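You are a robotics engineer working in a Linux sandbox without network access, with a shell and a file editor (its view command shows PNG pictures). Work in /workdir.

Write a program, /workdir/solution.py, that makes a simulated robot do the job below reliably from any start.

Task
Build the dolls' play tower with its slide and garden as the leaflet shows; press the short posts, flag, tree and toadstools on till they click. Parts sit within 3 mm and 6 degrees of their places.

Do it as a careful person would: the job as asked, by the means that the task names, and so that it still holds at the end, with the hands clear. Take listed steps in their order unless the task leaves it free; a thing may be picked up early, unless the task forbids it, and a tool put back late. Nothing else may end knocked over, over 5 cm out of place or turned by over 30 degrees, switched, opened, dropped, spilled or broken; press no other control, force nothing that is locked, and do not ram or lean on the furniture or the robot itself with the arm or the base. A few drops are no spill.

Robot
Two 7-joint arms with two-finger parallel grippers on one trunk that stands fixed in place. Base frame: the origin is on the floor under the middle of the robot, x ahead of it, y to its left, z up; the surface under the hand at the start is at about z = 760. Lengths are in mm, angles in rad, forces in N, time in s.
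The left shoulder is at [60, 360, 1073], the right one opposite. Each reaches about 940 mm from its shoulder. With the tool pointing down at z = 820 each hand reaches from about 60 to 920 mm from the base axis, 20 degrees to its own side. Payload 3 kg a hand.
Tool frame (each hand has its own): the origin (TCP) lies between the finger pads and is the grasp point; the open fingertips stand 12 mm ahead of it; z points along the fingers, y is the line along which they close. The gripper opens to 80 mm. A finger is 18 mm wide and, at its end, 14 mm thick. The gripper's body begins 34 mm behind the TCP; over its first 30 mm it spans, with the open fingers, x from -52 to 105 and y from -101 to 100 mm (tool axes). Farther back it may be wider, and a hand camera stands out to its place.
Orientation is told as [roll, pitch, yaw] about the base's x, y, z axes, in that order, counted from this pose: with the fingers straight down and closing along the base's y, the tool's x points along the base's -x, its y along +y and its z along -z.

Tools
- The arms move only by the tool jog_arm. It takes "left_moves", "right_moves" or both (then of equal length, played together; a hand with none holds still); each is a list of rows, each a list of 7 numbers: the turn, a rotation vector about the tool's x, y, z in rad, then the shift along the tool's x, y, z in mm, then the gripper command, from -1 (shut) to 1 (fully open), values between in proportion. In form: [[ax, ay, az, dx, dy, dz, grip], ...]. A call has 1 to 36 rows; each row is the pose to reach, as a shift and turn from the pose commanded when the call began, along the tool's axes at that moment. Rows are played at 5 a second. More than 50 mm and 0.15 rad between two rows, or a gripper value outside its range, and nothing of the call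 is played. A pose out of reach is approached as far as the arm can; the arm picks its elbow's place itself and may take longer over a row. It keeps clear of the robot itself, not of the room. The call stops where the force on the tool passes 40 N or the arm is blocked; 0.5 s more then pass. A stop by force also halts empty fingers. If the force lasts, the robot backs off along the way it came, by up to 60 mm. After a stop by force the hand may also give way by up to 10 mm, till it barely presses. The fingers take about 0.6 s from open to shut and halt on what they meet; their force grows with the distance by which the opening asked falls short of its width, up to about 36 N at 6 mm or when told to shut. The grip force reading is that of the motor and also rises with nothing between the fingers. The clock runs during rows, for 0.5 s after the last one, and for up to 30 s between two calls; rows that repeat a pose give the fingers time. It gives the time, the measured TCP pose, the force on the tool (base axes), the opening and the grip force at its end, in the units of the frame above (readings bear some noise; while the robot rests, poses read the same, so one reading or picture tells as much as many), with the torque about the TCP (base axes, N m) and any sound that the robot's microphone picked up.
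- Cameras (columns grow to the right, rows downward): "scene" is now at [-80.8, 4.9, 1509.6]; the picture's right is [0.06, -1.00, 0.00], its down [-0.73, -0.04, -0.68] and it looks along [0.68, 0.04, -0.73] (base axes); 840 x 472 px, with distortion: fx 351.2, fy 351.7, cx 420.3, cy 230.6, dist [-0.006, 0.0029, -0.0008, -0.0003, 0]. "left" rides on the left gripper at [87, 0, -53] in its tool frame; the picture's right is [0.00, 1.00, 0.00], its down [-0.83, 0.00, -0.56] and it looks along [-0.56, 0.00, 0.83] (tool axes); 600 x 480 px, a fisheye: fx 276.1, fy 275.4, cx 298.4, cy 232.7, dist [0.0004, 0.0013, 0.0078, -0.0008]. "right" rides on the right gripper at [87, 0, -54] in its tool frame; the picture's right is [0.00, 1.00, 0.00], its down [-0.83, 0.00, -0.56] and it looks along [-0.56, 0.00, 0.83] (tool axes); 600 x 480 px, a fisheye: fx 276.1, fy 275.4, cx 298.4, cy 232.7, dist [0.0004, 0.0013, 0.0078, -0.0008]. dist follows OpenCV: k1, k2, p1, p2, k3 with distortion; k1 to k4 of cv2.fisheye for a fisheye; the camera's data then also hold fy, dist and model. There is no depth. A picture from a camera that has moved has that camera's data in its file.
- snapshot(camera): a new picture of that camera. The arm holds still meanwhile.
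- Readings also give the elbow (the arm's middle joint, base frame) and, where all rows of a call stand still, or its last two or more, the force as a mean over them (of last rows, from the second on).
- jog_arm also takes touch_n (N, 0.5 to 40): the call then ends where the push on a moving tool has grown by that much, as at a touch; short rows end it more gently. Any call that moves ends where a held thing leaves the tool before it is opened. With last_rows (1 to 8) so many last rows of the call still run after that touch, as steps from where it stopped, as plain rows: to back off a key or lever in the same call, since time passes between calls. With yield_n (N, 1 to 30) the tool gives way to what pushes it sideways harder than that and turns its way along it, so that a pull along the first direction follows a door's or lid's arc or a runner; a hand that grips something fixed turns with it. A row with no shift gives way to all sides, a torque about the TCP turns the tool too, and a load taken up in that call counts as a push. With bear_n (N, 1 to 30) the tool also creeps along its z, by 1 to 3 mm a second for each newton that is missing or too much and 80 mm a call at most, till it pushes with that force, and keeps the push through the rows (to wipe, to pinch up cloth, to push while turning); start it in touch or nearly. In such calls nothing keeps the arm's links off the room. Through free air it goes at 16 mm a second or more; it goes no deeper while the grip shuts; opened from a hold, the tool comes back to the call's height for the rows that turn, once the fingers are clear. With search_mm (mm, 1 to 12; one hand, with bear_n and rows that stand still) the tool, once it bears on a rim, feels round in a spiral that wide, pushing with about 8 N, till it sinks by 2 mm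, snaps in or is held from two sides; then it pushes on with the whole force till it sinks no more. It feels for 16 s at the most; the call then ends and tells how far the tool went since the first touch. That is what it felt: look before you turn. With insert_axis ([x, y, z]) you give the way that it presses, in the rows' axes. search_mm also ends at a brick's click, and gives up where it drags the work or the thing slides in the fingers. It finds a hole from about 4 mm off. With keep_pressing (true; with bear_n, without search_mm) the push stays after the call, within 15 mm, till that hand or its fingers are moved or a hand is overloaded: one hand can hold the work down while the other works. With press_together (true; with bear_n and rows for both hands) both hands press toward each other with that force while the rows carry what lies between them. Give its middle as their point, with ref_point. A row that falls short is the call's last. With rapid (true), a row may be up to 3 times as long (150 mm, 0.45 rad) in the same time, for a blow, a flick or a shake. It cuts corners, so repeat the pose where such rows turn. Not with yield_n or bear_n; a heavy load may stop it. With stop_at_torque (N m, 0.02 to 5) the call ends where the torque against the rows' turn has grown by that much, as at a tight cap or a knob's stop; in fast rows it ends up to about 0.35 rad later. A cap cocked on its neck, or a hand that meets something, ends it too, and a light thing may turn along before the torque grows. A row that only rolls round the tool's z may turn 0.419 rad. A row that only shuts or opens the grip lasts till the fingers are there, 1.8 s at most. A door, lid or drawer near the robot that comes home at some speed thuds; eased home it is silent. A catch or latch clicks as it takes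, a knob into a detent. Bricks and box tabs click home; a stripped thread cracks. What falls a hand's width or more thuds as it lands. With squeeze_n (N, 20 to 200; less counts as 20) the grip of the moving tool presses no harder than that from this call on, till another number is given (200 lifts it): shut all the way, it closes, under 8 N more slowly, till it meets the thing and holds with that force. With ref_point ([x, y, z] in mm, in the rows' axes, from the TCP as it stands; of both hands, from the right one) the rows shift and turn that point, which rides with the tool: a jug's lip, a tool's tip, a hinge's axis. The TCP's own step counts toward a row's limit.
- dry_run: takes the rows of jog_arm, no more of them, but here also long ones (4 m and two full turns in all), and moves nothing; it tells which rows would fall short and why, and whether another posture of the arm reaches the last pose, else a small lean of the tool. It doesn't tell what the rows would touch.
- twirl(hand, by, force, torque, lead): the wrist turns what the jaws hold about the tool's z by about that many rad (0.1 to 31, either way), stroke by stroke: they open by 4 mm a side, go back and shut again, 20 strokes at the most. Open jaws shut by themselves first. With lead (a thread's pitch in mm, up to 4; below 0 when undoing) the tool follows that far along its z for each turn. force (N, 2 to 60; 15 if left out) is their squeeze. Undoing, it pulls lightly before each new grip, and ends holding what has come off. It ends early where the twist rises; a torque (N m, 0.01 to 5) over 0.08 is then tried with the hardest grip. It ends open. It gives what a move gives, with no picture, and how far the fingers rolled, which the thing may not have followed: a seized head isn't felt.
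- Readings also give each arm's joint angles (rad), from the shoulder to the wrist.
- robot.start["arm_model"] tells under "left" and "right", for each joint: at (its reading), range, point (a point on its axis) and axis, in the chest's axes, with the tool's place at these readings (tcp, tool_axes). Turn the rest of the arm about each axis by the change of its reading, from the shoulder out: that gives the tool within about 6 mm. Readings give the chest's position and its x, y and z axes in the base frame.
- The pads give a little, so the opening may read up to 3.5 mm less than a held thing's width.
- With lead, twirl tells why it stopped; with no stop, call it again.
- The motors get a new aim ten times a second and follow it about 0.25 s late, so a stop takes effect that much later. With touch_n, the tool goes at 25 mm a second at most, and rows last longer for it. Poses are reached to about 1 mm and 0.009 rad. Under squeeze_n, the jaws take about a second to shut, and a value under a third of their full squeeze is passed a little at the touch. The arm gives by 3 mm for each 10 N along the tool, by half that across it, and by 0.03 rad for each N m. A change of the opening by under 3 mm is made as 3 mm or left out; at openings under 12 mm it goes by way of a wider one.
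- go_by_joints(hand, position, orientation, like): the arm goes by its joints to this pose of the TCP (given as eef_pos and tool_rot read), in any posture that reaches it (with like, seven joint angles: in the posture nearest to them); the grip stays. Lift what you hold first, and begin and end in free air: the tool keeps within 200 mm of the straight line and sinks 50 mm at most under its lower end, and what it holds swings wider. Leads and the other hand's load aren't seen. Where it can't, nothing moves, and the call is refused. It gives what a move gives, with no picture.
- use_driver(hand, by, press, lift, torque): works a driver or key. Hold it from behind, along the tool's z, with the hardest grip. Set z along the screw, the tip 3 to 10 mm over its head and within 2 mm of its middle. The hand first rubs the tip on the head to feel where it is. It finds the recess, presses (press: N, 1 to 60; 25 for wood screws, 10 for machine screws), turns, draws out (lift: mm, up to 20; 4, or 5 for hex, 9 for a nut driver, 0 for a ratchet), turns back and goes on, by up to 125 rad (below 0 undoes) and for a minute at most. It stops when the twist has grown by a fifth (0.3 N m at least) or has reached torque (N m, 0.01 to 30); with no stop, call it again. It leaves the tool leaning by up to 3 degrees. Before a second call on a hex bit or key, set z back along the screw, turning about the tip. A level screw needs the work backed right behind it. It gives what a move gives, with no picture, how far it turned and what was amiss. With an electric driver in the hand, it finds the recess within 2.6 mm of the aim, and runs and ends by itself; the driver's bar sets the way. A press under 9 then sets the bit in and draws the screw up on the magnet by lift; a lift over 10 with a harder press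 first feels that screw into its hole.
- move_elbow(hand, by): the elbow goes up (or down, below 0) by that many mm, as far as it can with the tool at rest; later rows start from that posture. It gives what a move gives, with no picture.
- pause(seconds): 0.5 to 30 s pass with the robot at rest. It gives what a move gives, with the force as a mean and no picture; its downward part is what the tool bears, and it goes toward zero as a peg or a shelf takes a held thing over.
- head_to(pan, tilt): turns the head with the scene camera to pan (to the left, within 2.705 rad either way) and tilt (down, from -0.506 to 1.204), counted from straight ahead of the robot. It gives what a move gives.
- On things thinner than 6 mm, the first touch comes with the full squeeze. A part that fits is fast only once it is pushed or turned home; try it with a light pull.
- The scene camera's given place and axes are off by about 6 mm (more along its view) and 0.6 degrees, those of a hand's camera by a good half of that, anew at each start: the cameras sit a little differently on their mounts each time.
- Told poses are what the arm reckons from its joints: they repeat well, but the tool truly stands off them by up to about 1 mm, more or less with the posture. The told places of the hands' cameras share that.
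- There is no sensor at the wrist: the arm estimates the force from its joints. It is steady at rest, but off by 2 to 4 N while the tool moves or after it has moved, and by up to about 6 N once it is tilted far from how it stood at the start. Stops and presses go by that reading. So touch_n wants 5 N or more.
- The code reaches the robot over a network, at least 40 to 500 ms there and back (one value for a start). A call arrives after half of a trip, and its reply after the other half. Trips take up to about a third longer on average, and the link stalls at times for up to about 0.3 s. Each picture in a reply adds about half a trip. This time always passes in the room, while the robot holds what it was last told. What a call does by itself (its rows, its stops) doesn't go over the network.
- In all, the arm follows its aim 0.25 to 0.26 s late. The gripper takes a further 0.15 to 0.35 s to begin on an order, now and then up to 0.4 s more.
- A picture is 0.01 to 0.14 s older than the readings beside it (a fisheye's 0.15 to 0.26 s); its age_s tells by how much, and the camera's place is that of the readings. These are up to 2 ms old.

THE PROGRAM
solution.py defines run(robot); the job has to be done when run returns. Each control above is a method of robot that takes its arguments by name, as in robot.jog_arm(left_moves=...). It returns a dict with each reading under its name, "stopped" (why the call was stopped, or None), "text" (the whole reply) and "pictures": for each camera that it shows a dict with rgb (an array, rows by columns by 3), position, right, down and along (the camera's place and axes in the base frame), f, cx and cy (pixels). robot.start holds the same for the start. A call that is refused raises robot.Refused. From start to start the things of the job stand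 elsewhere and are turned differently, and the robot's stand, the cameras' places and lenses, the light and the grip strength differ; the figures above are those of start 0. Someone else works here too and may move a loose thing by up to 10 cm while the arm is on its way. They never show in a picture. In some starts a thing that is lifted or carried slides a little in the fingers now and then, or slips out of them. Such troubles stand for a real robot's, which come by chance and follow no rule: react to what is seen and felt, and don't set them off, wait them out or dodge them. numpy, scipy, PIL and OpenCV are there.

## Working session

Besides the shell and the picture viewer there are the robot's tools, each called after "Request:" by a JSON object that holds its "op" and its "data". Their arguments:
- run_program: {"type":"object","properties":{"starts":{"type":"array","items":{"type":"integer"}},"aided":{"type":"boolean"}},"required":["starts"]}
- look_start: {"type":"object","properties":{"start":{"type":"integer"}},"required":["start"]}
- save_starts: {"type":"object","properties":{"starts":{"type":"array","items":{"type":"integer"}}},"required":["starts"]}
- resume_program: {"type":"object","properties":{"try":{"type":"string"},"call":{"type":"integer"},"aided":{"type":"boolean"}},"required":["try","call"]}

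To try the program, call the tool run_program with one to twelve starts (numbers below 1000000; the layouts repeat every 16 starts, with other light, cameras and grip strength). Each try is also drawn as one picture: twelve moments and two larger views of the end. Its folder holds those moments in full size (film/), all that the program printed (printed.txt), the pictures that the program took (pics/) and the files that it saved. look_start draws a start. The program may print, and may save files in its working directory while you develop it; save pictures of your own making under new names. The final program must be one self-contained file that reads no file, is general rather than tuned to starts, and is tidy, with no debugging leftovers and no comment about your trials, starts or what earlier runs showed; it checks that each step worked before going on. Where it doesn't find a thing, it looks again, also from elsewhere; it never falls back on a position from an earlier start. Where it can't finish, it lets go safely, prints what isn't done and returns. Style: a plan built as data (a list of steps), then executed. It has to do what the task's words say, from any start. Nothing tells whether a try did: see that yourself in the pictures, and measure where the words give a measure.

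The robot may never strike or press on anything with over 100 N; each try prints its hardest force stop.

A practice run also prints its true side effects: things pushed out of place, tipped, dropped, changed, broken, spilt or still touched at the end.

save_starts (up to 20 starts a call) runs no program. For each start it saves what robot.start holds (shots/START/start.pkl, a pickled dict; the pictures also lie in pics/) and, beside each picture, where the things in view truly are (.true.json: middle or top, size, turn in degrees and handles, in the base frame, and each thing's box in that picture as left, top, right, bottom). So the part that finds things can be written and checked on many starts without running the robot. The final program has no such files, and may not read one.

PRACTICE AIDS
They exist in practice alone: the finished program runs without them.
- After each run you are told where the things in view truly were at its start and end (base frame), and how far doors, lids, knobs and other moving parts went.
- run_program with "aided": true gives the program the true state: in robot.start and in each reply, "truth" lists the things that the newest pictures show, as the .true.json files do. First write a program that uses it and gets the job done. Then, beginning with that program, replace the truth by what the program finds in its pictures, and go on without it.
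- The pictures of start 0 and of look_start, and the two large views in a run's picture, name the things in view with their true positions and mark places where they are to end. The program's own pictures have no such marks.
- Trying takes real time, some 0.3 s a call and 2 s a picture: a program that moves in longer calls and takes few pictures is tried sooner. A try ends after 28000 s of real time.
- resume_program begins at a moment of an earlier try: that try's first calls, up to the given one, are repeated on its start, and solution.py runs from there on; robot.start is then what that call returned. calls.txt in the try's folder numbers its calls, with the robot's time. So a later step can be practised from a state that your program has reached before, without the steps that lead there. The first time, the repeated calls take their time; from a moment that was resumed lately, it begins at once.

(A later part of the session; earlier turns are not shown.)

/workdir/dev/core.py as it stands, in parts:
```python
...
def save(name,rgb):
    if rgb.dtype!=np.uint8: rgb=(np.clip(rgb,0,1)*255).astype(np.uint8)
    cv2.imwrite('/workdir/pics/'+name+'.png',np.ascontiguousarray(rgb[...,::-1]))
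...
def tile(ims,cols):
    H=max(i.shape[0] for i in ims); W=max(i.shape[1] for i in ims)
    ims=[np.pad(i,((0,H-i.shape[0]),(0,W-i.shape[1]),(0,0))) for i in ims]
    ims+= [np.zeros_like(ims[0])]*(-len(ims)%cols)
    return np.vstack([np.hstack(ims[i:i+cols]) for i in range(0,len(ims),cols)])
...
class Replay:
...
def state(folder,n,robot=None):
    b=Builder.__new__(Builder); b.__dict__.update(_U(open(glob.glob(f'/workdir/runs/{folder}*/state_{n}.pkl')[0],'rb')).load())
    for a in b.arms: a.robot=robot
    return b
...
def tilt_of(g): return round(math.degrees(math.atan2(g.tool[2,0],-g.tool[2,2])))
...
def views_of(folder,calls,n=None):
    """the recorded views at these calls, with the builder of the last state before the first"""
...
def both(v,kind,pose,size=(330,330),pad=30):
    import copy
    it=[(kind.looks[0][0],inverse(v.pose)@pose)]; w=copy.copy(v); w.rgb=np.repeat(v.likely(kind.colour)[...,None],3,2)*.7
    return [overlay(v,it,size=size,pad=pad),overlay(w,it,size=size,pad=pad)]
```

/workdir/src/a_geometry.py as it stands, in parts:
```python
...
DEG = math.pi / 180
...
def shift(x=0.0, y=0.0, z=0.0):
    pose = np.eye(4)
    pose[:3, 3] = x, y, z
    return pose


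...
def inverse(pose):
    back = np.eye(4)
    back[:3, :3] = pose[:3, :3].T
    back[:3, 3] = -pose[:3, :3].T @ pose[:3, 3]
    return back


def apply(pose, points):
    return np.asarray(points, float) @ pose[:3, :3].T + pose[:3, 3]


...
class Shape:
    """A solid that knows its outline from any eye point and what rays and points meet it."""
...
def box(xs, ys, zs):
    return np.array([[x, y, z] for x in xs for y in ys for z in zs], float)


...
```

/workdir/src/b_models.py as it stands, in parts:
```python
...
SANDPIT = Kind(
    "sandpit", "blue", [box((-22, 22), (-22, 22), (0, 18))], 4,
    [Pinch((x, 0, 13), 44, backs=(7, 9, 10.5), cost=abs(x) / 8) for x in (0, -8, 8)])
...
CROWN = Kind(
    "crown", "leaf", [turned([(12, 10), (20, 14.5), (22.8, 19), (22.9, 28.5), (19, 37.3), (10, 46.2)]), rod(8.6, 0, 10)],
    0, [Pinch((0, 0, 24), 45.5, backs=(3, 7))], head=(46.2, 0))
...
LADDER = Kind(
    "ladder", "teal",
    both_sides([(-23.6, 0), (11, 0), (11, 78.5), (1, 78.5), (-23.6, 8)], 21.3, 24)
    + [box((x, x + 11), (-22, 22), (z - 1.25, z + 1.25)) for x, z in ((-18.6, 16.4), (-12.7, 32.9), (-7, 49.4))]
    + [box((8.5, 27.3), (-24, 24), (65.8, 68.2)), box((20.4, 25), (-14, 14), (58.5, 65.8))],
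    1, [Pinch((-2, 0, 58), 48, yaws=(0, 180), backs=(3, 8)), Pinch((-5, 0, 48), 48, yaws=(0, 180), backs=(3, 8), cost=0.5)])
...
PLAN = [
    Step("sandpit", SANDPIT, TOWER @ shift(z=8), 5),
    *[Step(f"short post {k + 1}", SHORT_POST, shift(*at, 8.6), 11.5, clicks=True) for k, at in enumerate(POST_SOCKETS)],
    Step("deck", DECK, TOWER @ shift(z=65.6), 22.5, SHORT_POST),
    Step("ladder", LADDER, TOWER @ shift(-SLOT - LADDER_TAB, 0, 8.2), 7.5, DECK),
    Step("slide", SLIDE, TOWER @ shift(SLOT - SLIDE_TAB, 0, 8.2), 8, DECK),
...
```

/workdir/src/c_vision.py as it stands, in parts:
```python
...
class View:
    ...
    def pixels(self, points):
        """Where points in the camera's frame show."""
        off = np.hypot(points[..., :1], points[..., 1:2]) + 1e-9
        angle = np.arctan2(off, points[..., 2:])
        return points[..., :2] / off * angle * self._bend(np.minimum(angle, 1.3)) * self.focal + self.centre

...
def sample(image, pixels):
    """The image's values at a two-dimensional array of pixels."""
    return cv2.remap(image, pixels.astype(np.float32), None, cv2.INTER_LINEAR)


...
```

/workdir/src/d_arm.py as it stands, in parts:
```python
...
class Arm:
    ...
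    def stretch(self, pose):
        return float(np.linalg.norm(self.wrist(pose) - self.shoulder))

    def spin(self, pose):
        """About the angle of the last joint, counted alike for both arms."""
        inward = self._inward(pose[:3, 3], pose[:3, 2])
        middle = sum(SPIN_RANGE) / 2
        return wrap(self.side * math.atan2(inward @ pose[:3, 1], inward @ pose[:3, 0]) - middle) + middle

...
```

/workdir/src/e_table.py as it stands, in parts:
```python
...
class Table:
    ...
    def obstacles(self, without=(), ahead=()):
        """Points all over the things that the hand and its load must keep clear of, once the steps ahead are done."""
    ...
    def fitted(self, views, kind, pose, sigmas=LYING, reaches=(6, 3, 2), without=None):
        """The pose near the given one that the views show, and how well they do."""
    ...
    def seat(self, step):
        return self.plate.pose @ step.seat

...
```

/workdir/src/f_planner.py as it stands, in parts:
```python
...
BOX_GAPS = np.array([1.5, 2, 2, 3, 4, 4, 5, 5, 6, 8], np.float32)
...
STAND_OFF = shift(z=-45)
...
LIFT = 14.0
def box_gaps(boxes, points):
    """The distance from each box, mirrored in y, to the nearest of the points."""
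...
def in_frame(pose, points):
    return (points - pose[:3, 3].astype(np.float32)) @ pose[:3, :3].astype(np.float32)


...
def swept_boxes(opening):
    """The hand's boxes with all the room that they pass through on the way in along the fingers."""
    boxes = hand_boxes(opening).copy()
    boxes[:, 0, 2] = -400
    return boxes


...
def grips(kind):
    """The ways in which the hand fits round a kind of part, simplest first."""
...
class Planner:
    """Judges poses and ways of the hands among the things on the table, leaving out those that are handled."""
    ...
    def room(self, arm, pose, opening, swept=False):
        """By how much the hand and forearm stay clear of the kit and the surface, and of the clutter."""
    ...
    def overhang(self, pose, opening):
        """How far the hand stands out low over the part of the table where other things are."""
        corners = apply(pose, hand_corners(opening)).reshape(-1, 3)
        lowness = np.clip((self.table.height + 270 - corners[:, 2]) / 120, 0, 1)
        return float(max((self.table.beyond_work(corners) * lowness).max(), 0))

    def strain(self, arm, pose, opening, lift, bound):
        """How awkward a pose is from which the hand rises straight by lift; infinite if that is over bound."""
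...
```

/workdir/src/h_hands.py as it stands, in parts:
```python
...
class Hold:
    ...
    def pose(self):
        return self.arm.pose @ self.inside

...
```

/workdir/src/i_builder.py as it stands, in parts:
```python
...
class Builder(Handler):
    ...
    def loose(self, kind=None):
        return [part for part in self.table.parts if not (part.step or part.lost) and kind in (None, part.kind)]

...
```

View /workdir/pics/v.png

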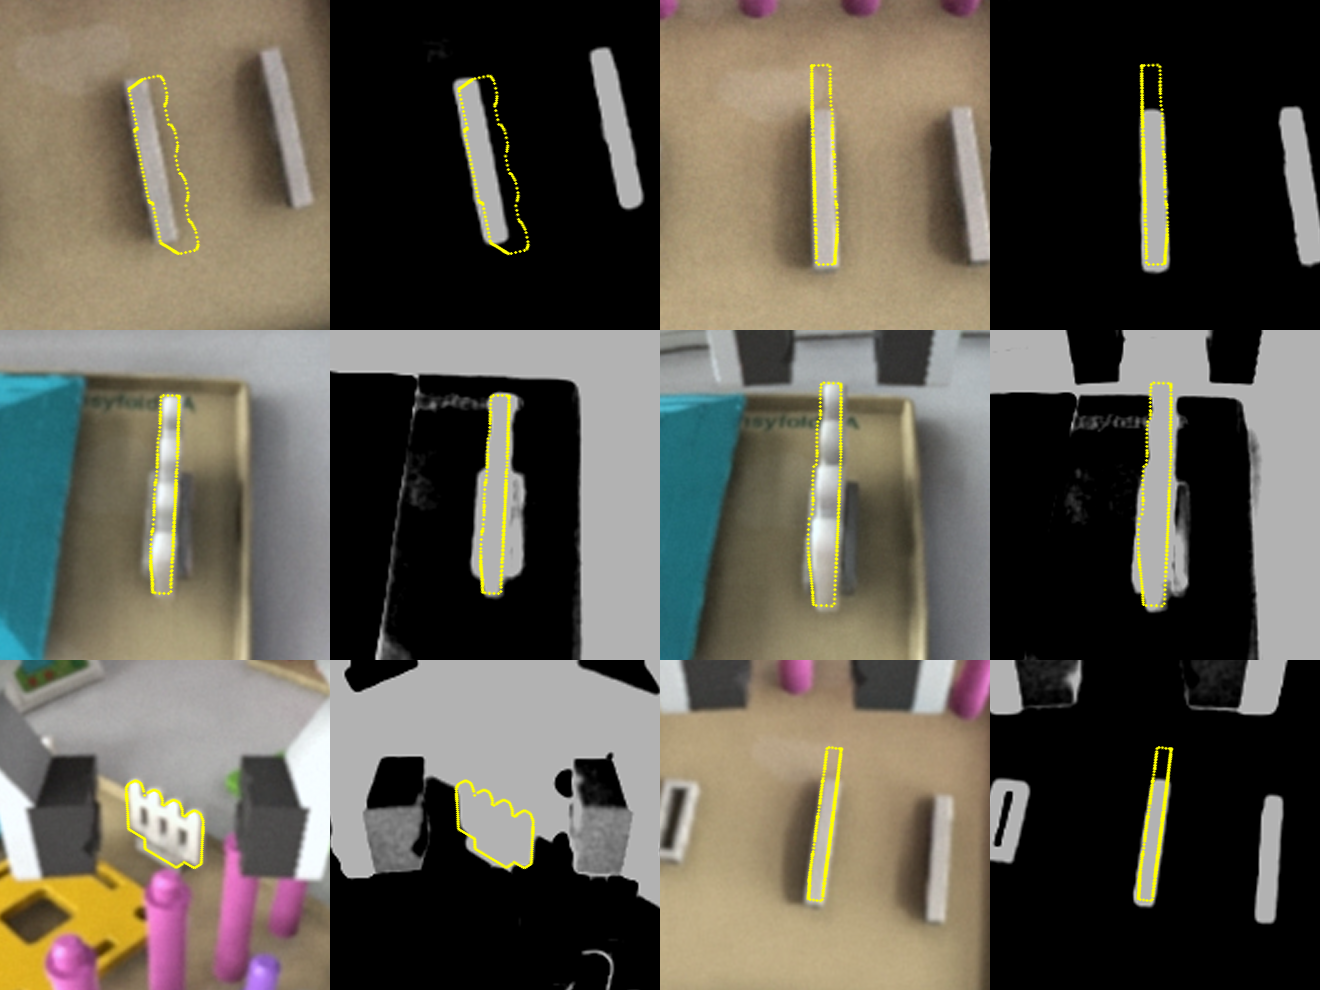

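```bash
cd /workdir/dev; cat > t21.py <<'E'
from core import *
import core
def snaps(folder,lo,hi):
    R=Replay(folder); return [n+1 for n,(nm,k,r) in enumerate(R.log) if nm=='snapshot' and lo<=n+1<=hi]
BAR=Shape([box((-33,33),(-2,2),(7.9,8))])
def stats(v,pts):
    px=v.pixels(apply(inverse(v.pose),pts))
    if sample(v.open_part,px[None]).mean()<.95 or np.linalg.norm(pts.mean(0)-v.pose[:3,3])>330: return None
    w=cv2.GaussianBlur(v.rgb,(0,0),.7).min(2); grey=(v.hsv[...,1]<.19)&(v.open_part>.9)
    ref=np.percentile(w[grey],60); x=sample(w,px[None])[0]
    return [*np.percentile(x,(20,50,85))/ref,ref]
g=np.array([[x,0,z] for x in np.linspace(-25,25,24) for z in np.linspace(12,40,10)]); bar=np.array([[x,0,8] for x in np.linspace(-25,25,24)])
for f,rails,bars,a,c in(('015_start0',[(638,274),(776,274)],[(638,345)],270,385),('015_start4',[(688,124),(826,124)],[(688,195)],274,310),('015_start7',[(688,124),(826,124)],[(688,195)],263,300)):
    b,vs=views_of(f,snaps(f,5,a+3)[::2]); o=[s for v in vs for r in rails if (s:=stats(v,g+[*r,765]))]
    print(f,'rail',len(o),np.percentile(o,(5,50,95),axis=0).T.round(2).tolist())
    b,vs=views_of(f,snaps(f,a-25,c)); o=[s for v in vs for r in bars if (s:=stats(v,bar+[*r,764]))]
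    print(f,'bar ',len(o),np.percentile(o,(5,50,95),axis=0).T.round(2).tolist())
E
python t21.py; cd ../runs; t(){ awk -v a=$2 -v b=$3 '{n=substr($1,2)+0} n>=a&&n<=b' $1/trace.txt | grep -v "plate \[" | sed 's/  */ /g; s/\[ /[/g' | cut -c1-130; }; t 015_start0 312 350
```

```text
015_start0 rail 21 [[0.54, 0.6, 1.01], [0.63, 0.7, 1.2], [0.73, 0.88, 1.29], [0.54, 0.72, 0.75]]
015_start0 bar  20 [[0.31, 0.99, 1.16], [0.46, 1.01, 1.18], [0.89, 1.03, 1.25], [0.51, 0.7, 0.75]]
015_start4 rail 26 [[0.54, 0.62, 1.15], [0.61, 0.71, 1.28], [0.72, 0.86, 1.39], [0.57, 0.62, 0.69]]
015_start4 bar  13 [[0.77, 0.94, 1.07], [0.81, 1.0, 1.1], [0.86, 1.05, 1.13], [0.57, 0.65, 0.69]]
015_start7 rail 28 [[0.48, 0.64, 1.03], [0.55, 0.73, 1.25], [0.74, 0.84, 1.37], [0.54, 0.67, 0.79]]
015_start7 bar  7 [[0.92, 1.05, 1.17], [0.94, 1.08, 1.2], [0.98, 1.11, 1.22], [0.54, 0.59, 0.71]]
[312] part [-0.26 -0.49 0.07 0. 0. -0.02] 0.46 347
[317] hold [-2.4 0.3 -0. ] [0.3 0.5 -0.5] 0.73 219 [-7.2 0.2 6.6] [1. -1.3 -0.3] 0.75 270 SLID
[317] host [0.65 -0.58 0.03] -0.3 0.66 218
[317] off [-6.39 1.52 61.85] 2.0
[319] hold [-0.1 0. 0.1] [0.1 0. 0.1] 0.71 262 [2.1 -0.1 -3.9] [0.4 20.4 -0.1] 0.78 181 
[319] host [0.62 -1.43 -0.04] 0.3 0.55 321
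[319] off [0.39 0.77 22. ] 0.6
[320] touched 4.2 [0.4 0. 0.8]
[321] touched 4.1 [-0.1 -0.5 1.9]
[321] TROUBLE the hand met something
[323] => railing 2 0.1
[325] hold [-0. -0. 0.1] [0.2 -0.1 0.1] 0.55 202 [-2. -0.1 1. ] [0.1 -7.8 0. ] 0.52 215 
[325] unsure tall post 0.36 202 6
[325] unsure tall post 0.42 130 9
[325] unsure tall post 0.31 159 7
[325] host [0.02 -0.37 -0.01] 0.1 0.7 251
[325] off [-2.06 0.97 56.12] 0.4
[327] hold [-0.1 -0. 0.3] [-0.2 -0.6 0. ] 0.64 237 [-0.1 0. -0. ] [-0.2 -1.9 0.2] 0.65 244 
[327] host [0.24 -1.24 -0.09] -0.5 0.54 330
[327] off [-0.36 1.64 22.17] 0.5
[328] touched 4.2 [-0.1 0. 0.6]
[329] touched 4.3 [0.5 1.2 0.6]
[329] TROUBLE the hand met something
[331] => railing 2 3.0
[333] hold [-0.1 0.1 0.1] [0. 0.1 -0.1] 0.69 256 [-3. 0.1 2.7] [0.1 -6.9 -0. ] 0.66 261 
[333] host [0.15 -0.26 0.02] -0.2 0.73 264
[333] off [0.5 -0.64 57.15] 0.3
[335] hold [-0.1 0. 0. ] [0. -0.1 0. ] 0.69 253 [-0.7 0. 0.4] [0. -2.6 0. ] 0.68 262 
[335] host [-0.27 -1.13 -0.14] 0.8 0.57 341
[335] off [0.9 0.57 22.46] 0.8
[336] touched 4.6 [1.6 0.4 0.3]
[337] touched 4.6 [1.8 0.8 1.8]
[337] TROUBLE the hand met something
[339] => None 13.6
[341] hold [-0. -0.1 -0.1] [-0. -0.1 -0. ] 0.70 255 [2. -0.1 -2.4] [0.2 8.5 0.1] 0.76 253 
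[341] off [-0.7 0.31 60.11] 0.3
[343] hold [-0. 0. -0.1] [0.1 -0.1 -0.1] 0.59 217 [1.3 0. -1.2] [0. 10.1 0.1] 0.60 195 
[343] off [-0.36 0.09 24.91] 0.3
[345] hold [-0.3 -0.1 -0. ] [0.1 -0.1 -0.1] 0.60 221 [-3.5 -0.6 -1.9] [-3.3 3. 0.2] 0.64 249 
[345] off [0.07 -0.47 15.67] 0.1
[348] lined [-0.43 -0.14 15.76] 0.6
[349] sunk [-0.16 -0.37 15.85] [0.6 -0.5 2.2]
```

```bash
cd /workdir/dev; grep -A7 "\] short [0-9]" ../runs/015_start4/trace.txt | cut -c1-330 | head -9; cat > t22.py <<'E'
from core import *
def why(b,part,target,travel,without=()):
    pl=Planner(b.table,part,*without)
    for nm,pose,lift in(('take',part.pose,LIFT),('put',target,travel+LIFT)):
      for arm in b.arms:
        rows=[]
        for g in grips(part.kind):
            if abs(tilt_of(g))>62: continue
            for al in part.kind.turns:
                t=pose@al@g.tool
                if all(map(arm.reaches,(t,shift(z=lift)@t,t@STAND_OFF))):
                    r=pl.room(arm,t,g.opening,True); rows.append((round(min(r[0],r[1]-6),1),round(r[0],1),round(r[1]),tilt_of(g),round(arm.spin(t)/DEG),round(pl.strain(arm,t,g.opening,lift,1e3),1),round(pl.overhang(t,g.opening))))
        print(nm,arm.name,len(rows),sorted(rows,reverse=True)[:3])
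def plan_picture(b,lo=(330,-620),hi=(1080,520),k=.8):
    im=np.full((int((hi[0]-lo[0])*k),int((hi[1]-lo[1])*k),3),255,np.uint8); T=b.table
    for pts,c in((T.clutter,1),(T.obstacles(),0)):
        for p in pts[np.argsort(pts[:,2])]:
            h=int(np.clip((p[2]-760)*1.2,0,255)); cv2.circle(im,(int((hi[1]-p[1])*k),int((hi[0]-p[0])*k)),3 if c else 1,(255-h,200-int(h*.7),h) if c else (0,h,200-h//2),-1)
    return im
if __name__=='__main__':
    b=state('015_start9',51); p=b.loose(SANDPIT)[0]; l=b.loose(LADDER)[0]; print([(t.kind.name,t.lost) for t in b.table.parts if t.lost],len(b.table.bare_spots))
    why(b,p,b.table.seat(PLAN[0]),5,[l]); why(b,l,shift(*b.table.bare_spots[0]),0); a=plan_picture(b)
    b=state('015_start7',594); p=b.loose(CROWN)[0]; print(p.pose[:3,3]); why(b,p,b.table.seat(PLAN[-1]),9)
    save('v',np.vstack([a[:450],plan_picture(b)[:450]]))
E
python t22.py | sed 's/np.float64//g'
```

```text
[550] short 14.722912705512126 0.012325316311190881 right_joint angles: [0.374, 0.515, 0.265, 1.515, -0.354, 1.213, 2.044]
right_elbow: [260.9, -258.2, 1308.9]
right joints allow a turn about the tool's z of: [0.0, -5.934]
chest position: [0.1, 0.0, 1073.0]
chest axes: [[1.0, 0.0, 0.0], [0.0, 1.0, 0.0], [0.0, 0.0, 1.0]]
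head pan, tilt: [0.026, 0.775]
[550] TROUBLE the arm fell short
[553] state toadstool 1
[] 27
take left 0 []
take right 390 [(-2.9, -2.9, 22, 24, -76, inf, 26), (-2.9, -2.9, 22, -24, 104, inf, 16), (-3.0, -3.0, 22, 32, -75, inf, 30)]
put left 315 [(5.3, 5.3, 22, 0, 46, 0.3, 40), (5.3, 5.3, 22, 0, 45, 0.3, 40), (5.3, 5.3, 22, 0, 45, 0.3, 40)]
put right 420 [(5.3, 5.3, 22, 0, 107, 0.6, 13), (5.3, 5.3, 22, 0, 107, 0.5, 11), (5.3, 5.3, 22, 0, 106, 0.5, 11)]
take left 0 []
take right 82 [(11.5, 11.5, 22, 16, -74, 1.2, 36), (11.5, 11.5, 22, -16, 106, 2.2, 58), (11.3, 11.3, 22, 24, -72, 2.0, 49)]
put left 88 [(16.0, 22.0, 22, 56, -85, 0.1, 0), (16.0, 22.0, 22, 56, -85, 0.1, 0), (16.0, 22.0, 22, 56, -86, 0.1, 0)]
put right 110 [(16.0, 22.0, 22, 56, 8, 0.5, 50), (16.0, 22.0, 22, 56, 8, 0.4, 47), (16.0, 22.0, 22, 56, 8, 0.3, 46)]
[ 667.6  -261.8   814.61]
take left 0 []
take right 167 [(-175.2, -175.2, 0, 56, -118, inf, 117), (-175.2, -175.2, 0, -56, 62, inf, 117), (-177.5, -177.5, 0, 56, -118, inf, 120)]
put left 608 [(16.0, 22.0, 22, 56, 111, 0.8, 37), (16.0, 22.0, 22, 56, 111, 0.8, 35), (16.0, 22.0, 22, 56, 98, 0.3, 39)]
put right 630 [(16.0, 22.0, 22, 56, -55, 0.2, 39), (16.0, 22.0, 22, 56, -55, 0.2, 36), (16.0, 22.0, 22, 56, -64, 0.2, 37)]
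```

View /workdir/pics/v.png

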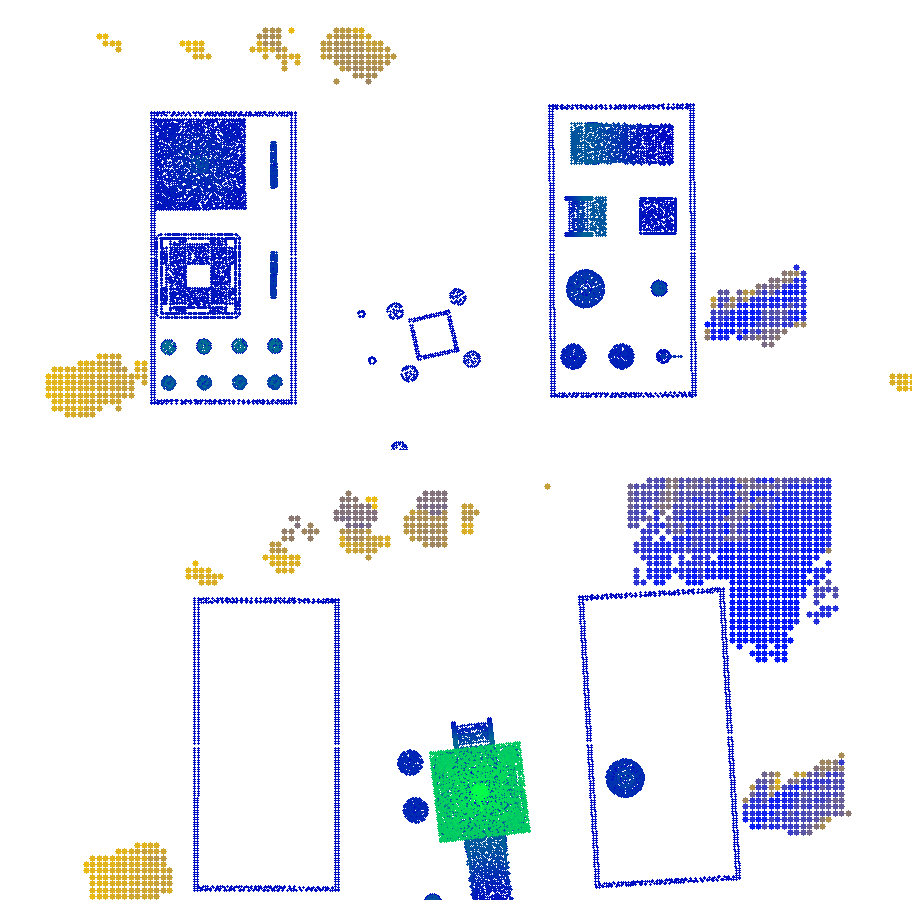

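```bash
cd /workdir/dev; cat > t23.py <<'E'
from t22 import *
b=state('015_start9',51); T=b.table; p=b.loose(SANDPIT)[0]; l=b.loose(LADDER)[0]; pl=Planner(T,p,l); arm=b.arms[1]
print(p.pose[:3,3],[t.pose[:3,3] for t in T.trays],[(inverse(t.pose)@p.pose)[:3,3] for t in T.trays])
for g in grips(SANDPIT)[:40:4]:
    o=[]
    for al in SANDPIT.turns:
        t=p.pose@al@g.tool; pts=in_frame(t,pl.points); gp=box_gaps(swept_boxes(g.opening),pts)-BOX_GAPS
        o.append(f'{arm.spin(t)/DEG:5.0f} s{arm.stretch(shift(z=14)@t):4.0f} {gp.min():5.1f}@{gp.argmin()} {pl.room(arm,t,g.opening,True)[0]:5.1f}')
    print(tilt_of(g),g.pinch.point[0],round(g.cost,1),'|'.join(o))
ims=[]
b,vs=views_of('015_start7',[65,69,71,73,550,573]); pose,r=b.table.fitted(vs[1:4],CROWN,shift(670,-262,764),without=b.loose(CROWN)[0]); print(pose[:3,3],r.share)
for v in vs: ims+=both(v,CROWN,pose,(220,220),12)
save('v',tile(ims,6))
E
python t23.py
```

```text
[ 810.42 -302.23  763.24] [array([ 766.41, -258.06,  761.31]), array([757.8 , 241.09, 760.58])] [array([ 43.72, -44.45,   1.96]), array([-52.9 , 543.3 ,   2.39])]
0 0 0.0     5 s 668  -5.0@6  -5.0|  -85 s 668  -3.0@3  -3.0| -175 s 668  -1.5@0  -1.5|   95 s 668  -3.0@3  -3.0
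-16 0 0.4     5 s 617  -5.0@6  -5.0|  -92 s 667  -3.0@3  -3.0| -176 s 729  -1.5@0  -1.5|  101 s 676  -3.0@3  -3.0
24 0 0.9     4 s 761  -2.0@4  -2.0|  -77 s 681  -3.0@3  -3.0| -174 s 598  -1.5@0  -1.5|   85 s 668  -3.0@3  -3.0
16 0 1.0     4 s 729  -1.5@0  -1.5|  -79 s 675  -3.0@3  -3.0| -175 s 617  -1.5@0  -1.5|   88 s 666  -3.0@3  -3.0
8 8 1.1     4 s 705  -1.5@0  -1.5|  -82 s 672  -3.0@3  -3.0| -175 s 633  -1.5@0  -1.5|   91 s 666  -3.0@3  -3.0
-8 0 1.3     5 s 640  -5.0@6  -5.0|  -89 s 666  -3.0@3  -3.0| -176 s 698  -1.2@0  -1.2|   98 s 671  -3.0@3  -3.0
-16 8 1.4     5 s 625  -5.0@6  -5.0|  -91 s 667  -3.0@3  -3.0| -176 s 721  -1.5@0  -1.5|  100 s 674  -3.0@3  -3.0
0 8 1.6     5 s 676  -3.6@6  -3.6|  -85 s 669  -3.0@3  -3.0| -175 s 660  -1.5@0  -1.5|   94 s 667  -3.0@3  -3.0
-32 0 1.6     7 s 584  -5.0@6  -7.2|  -98 s 671  -3.0@3  -3.2| -176 s 793  -5.0@6  -7.2|  106 s 689  -4.8@6  -7.2
-8 8 1.7     5 s 648  -5.0@6  -5.0|  -88 s 667  -3.0@3  -3.0| -176 s 690  -1.5@0  -1.5|   97 s 670  -3.0@3  -3.0
[ 669.9  -261.54  765.04] 0.7964675491492609
```

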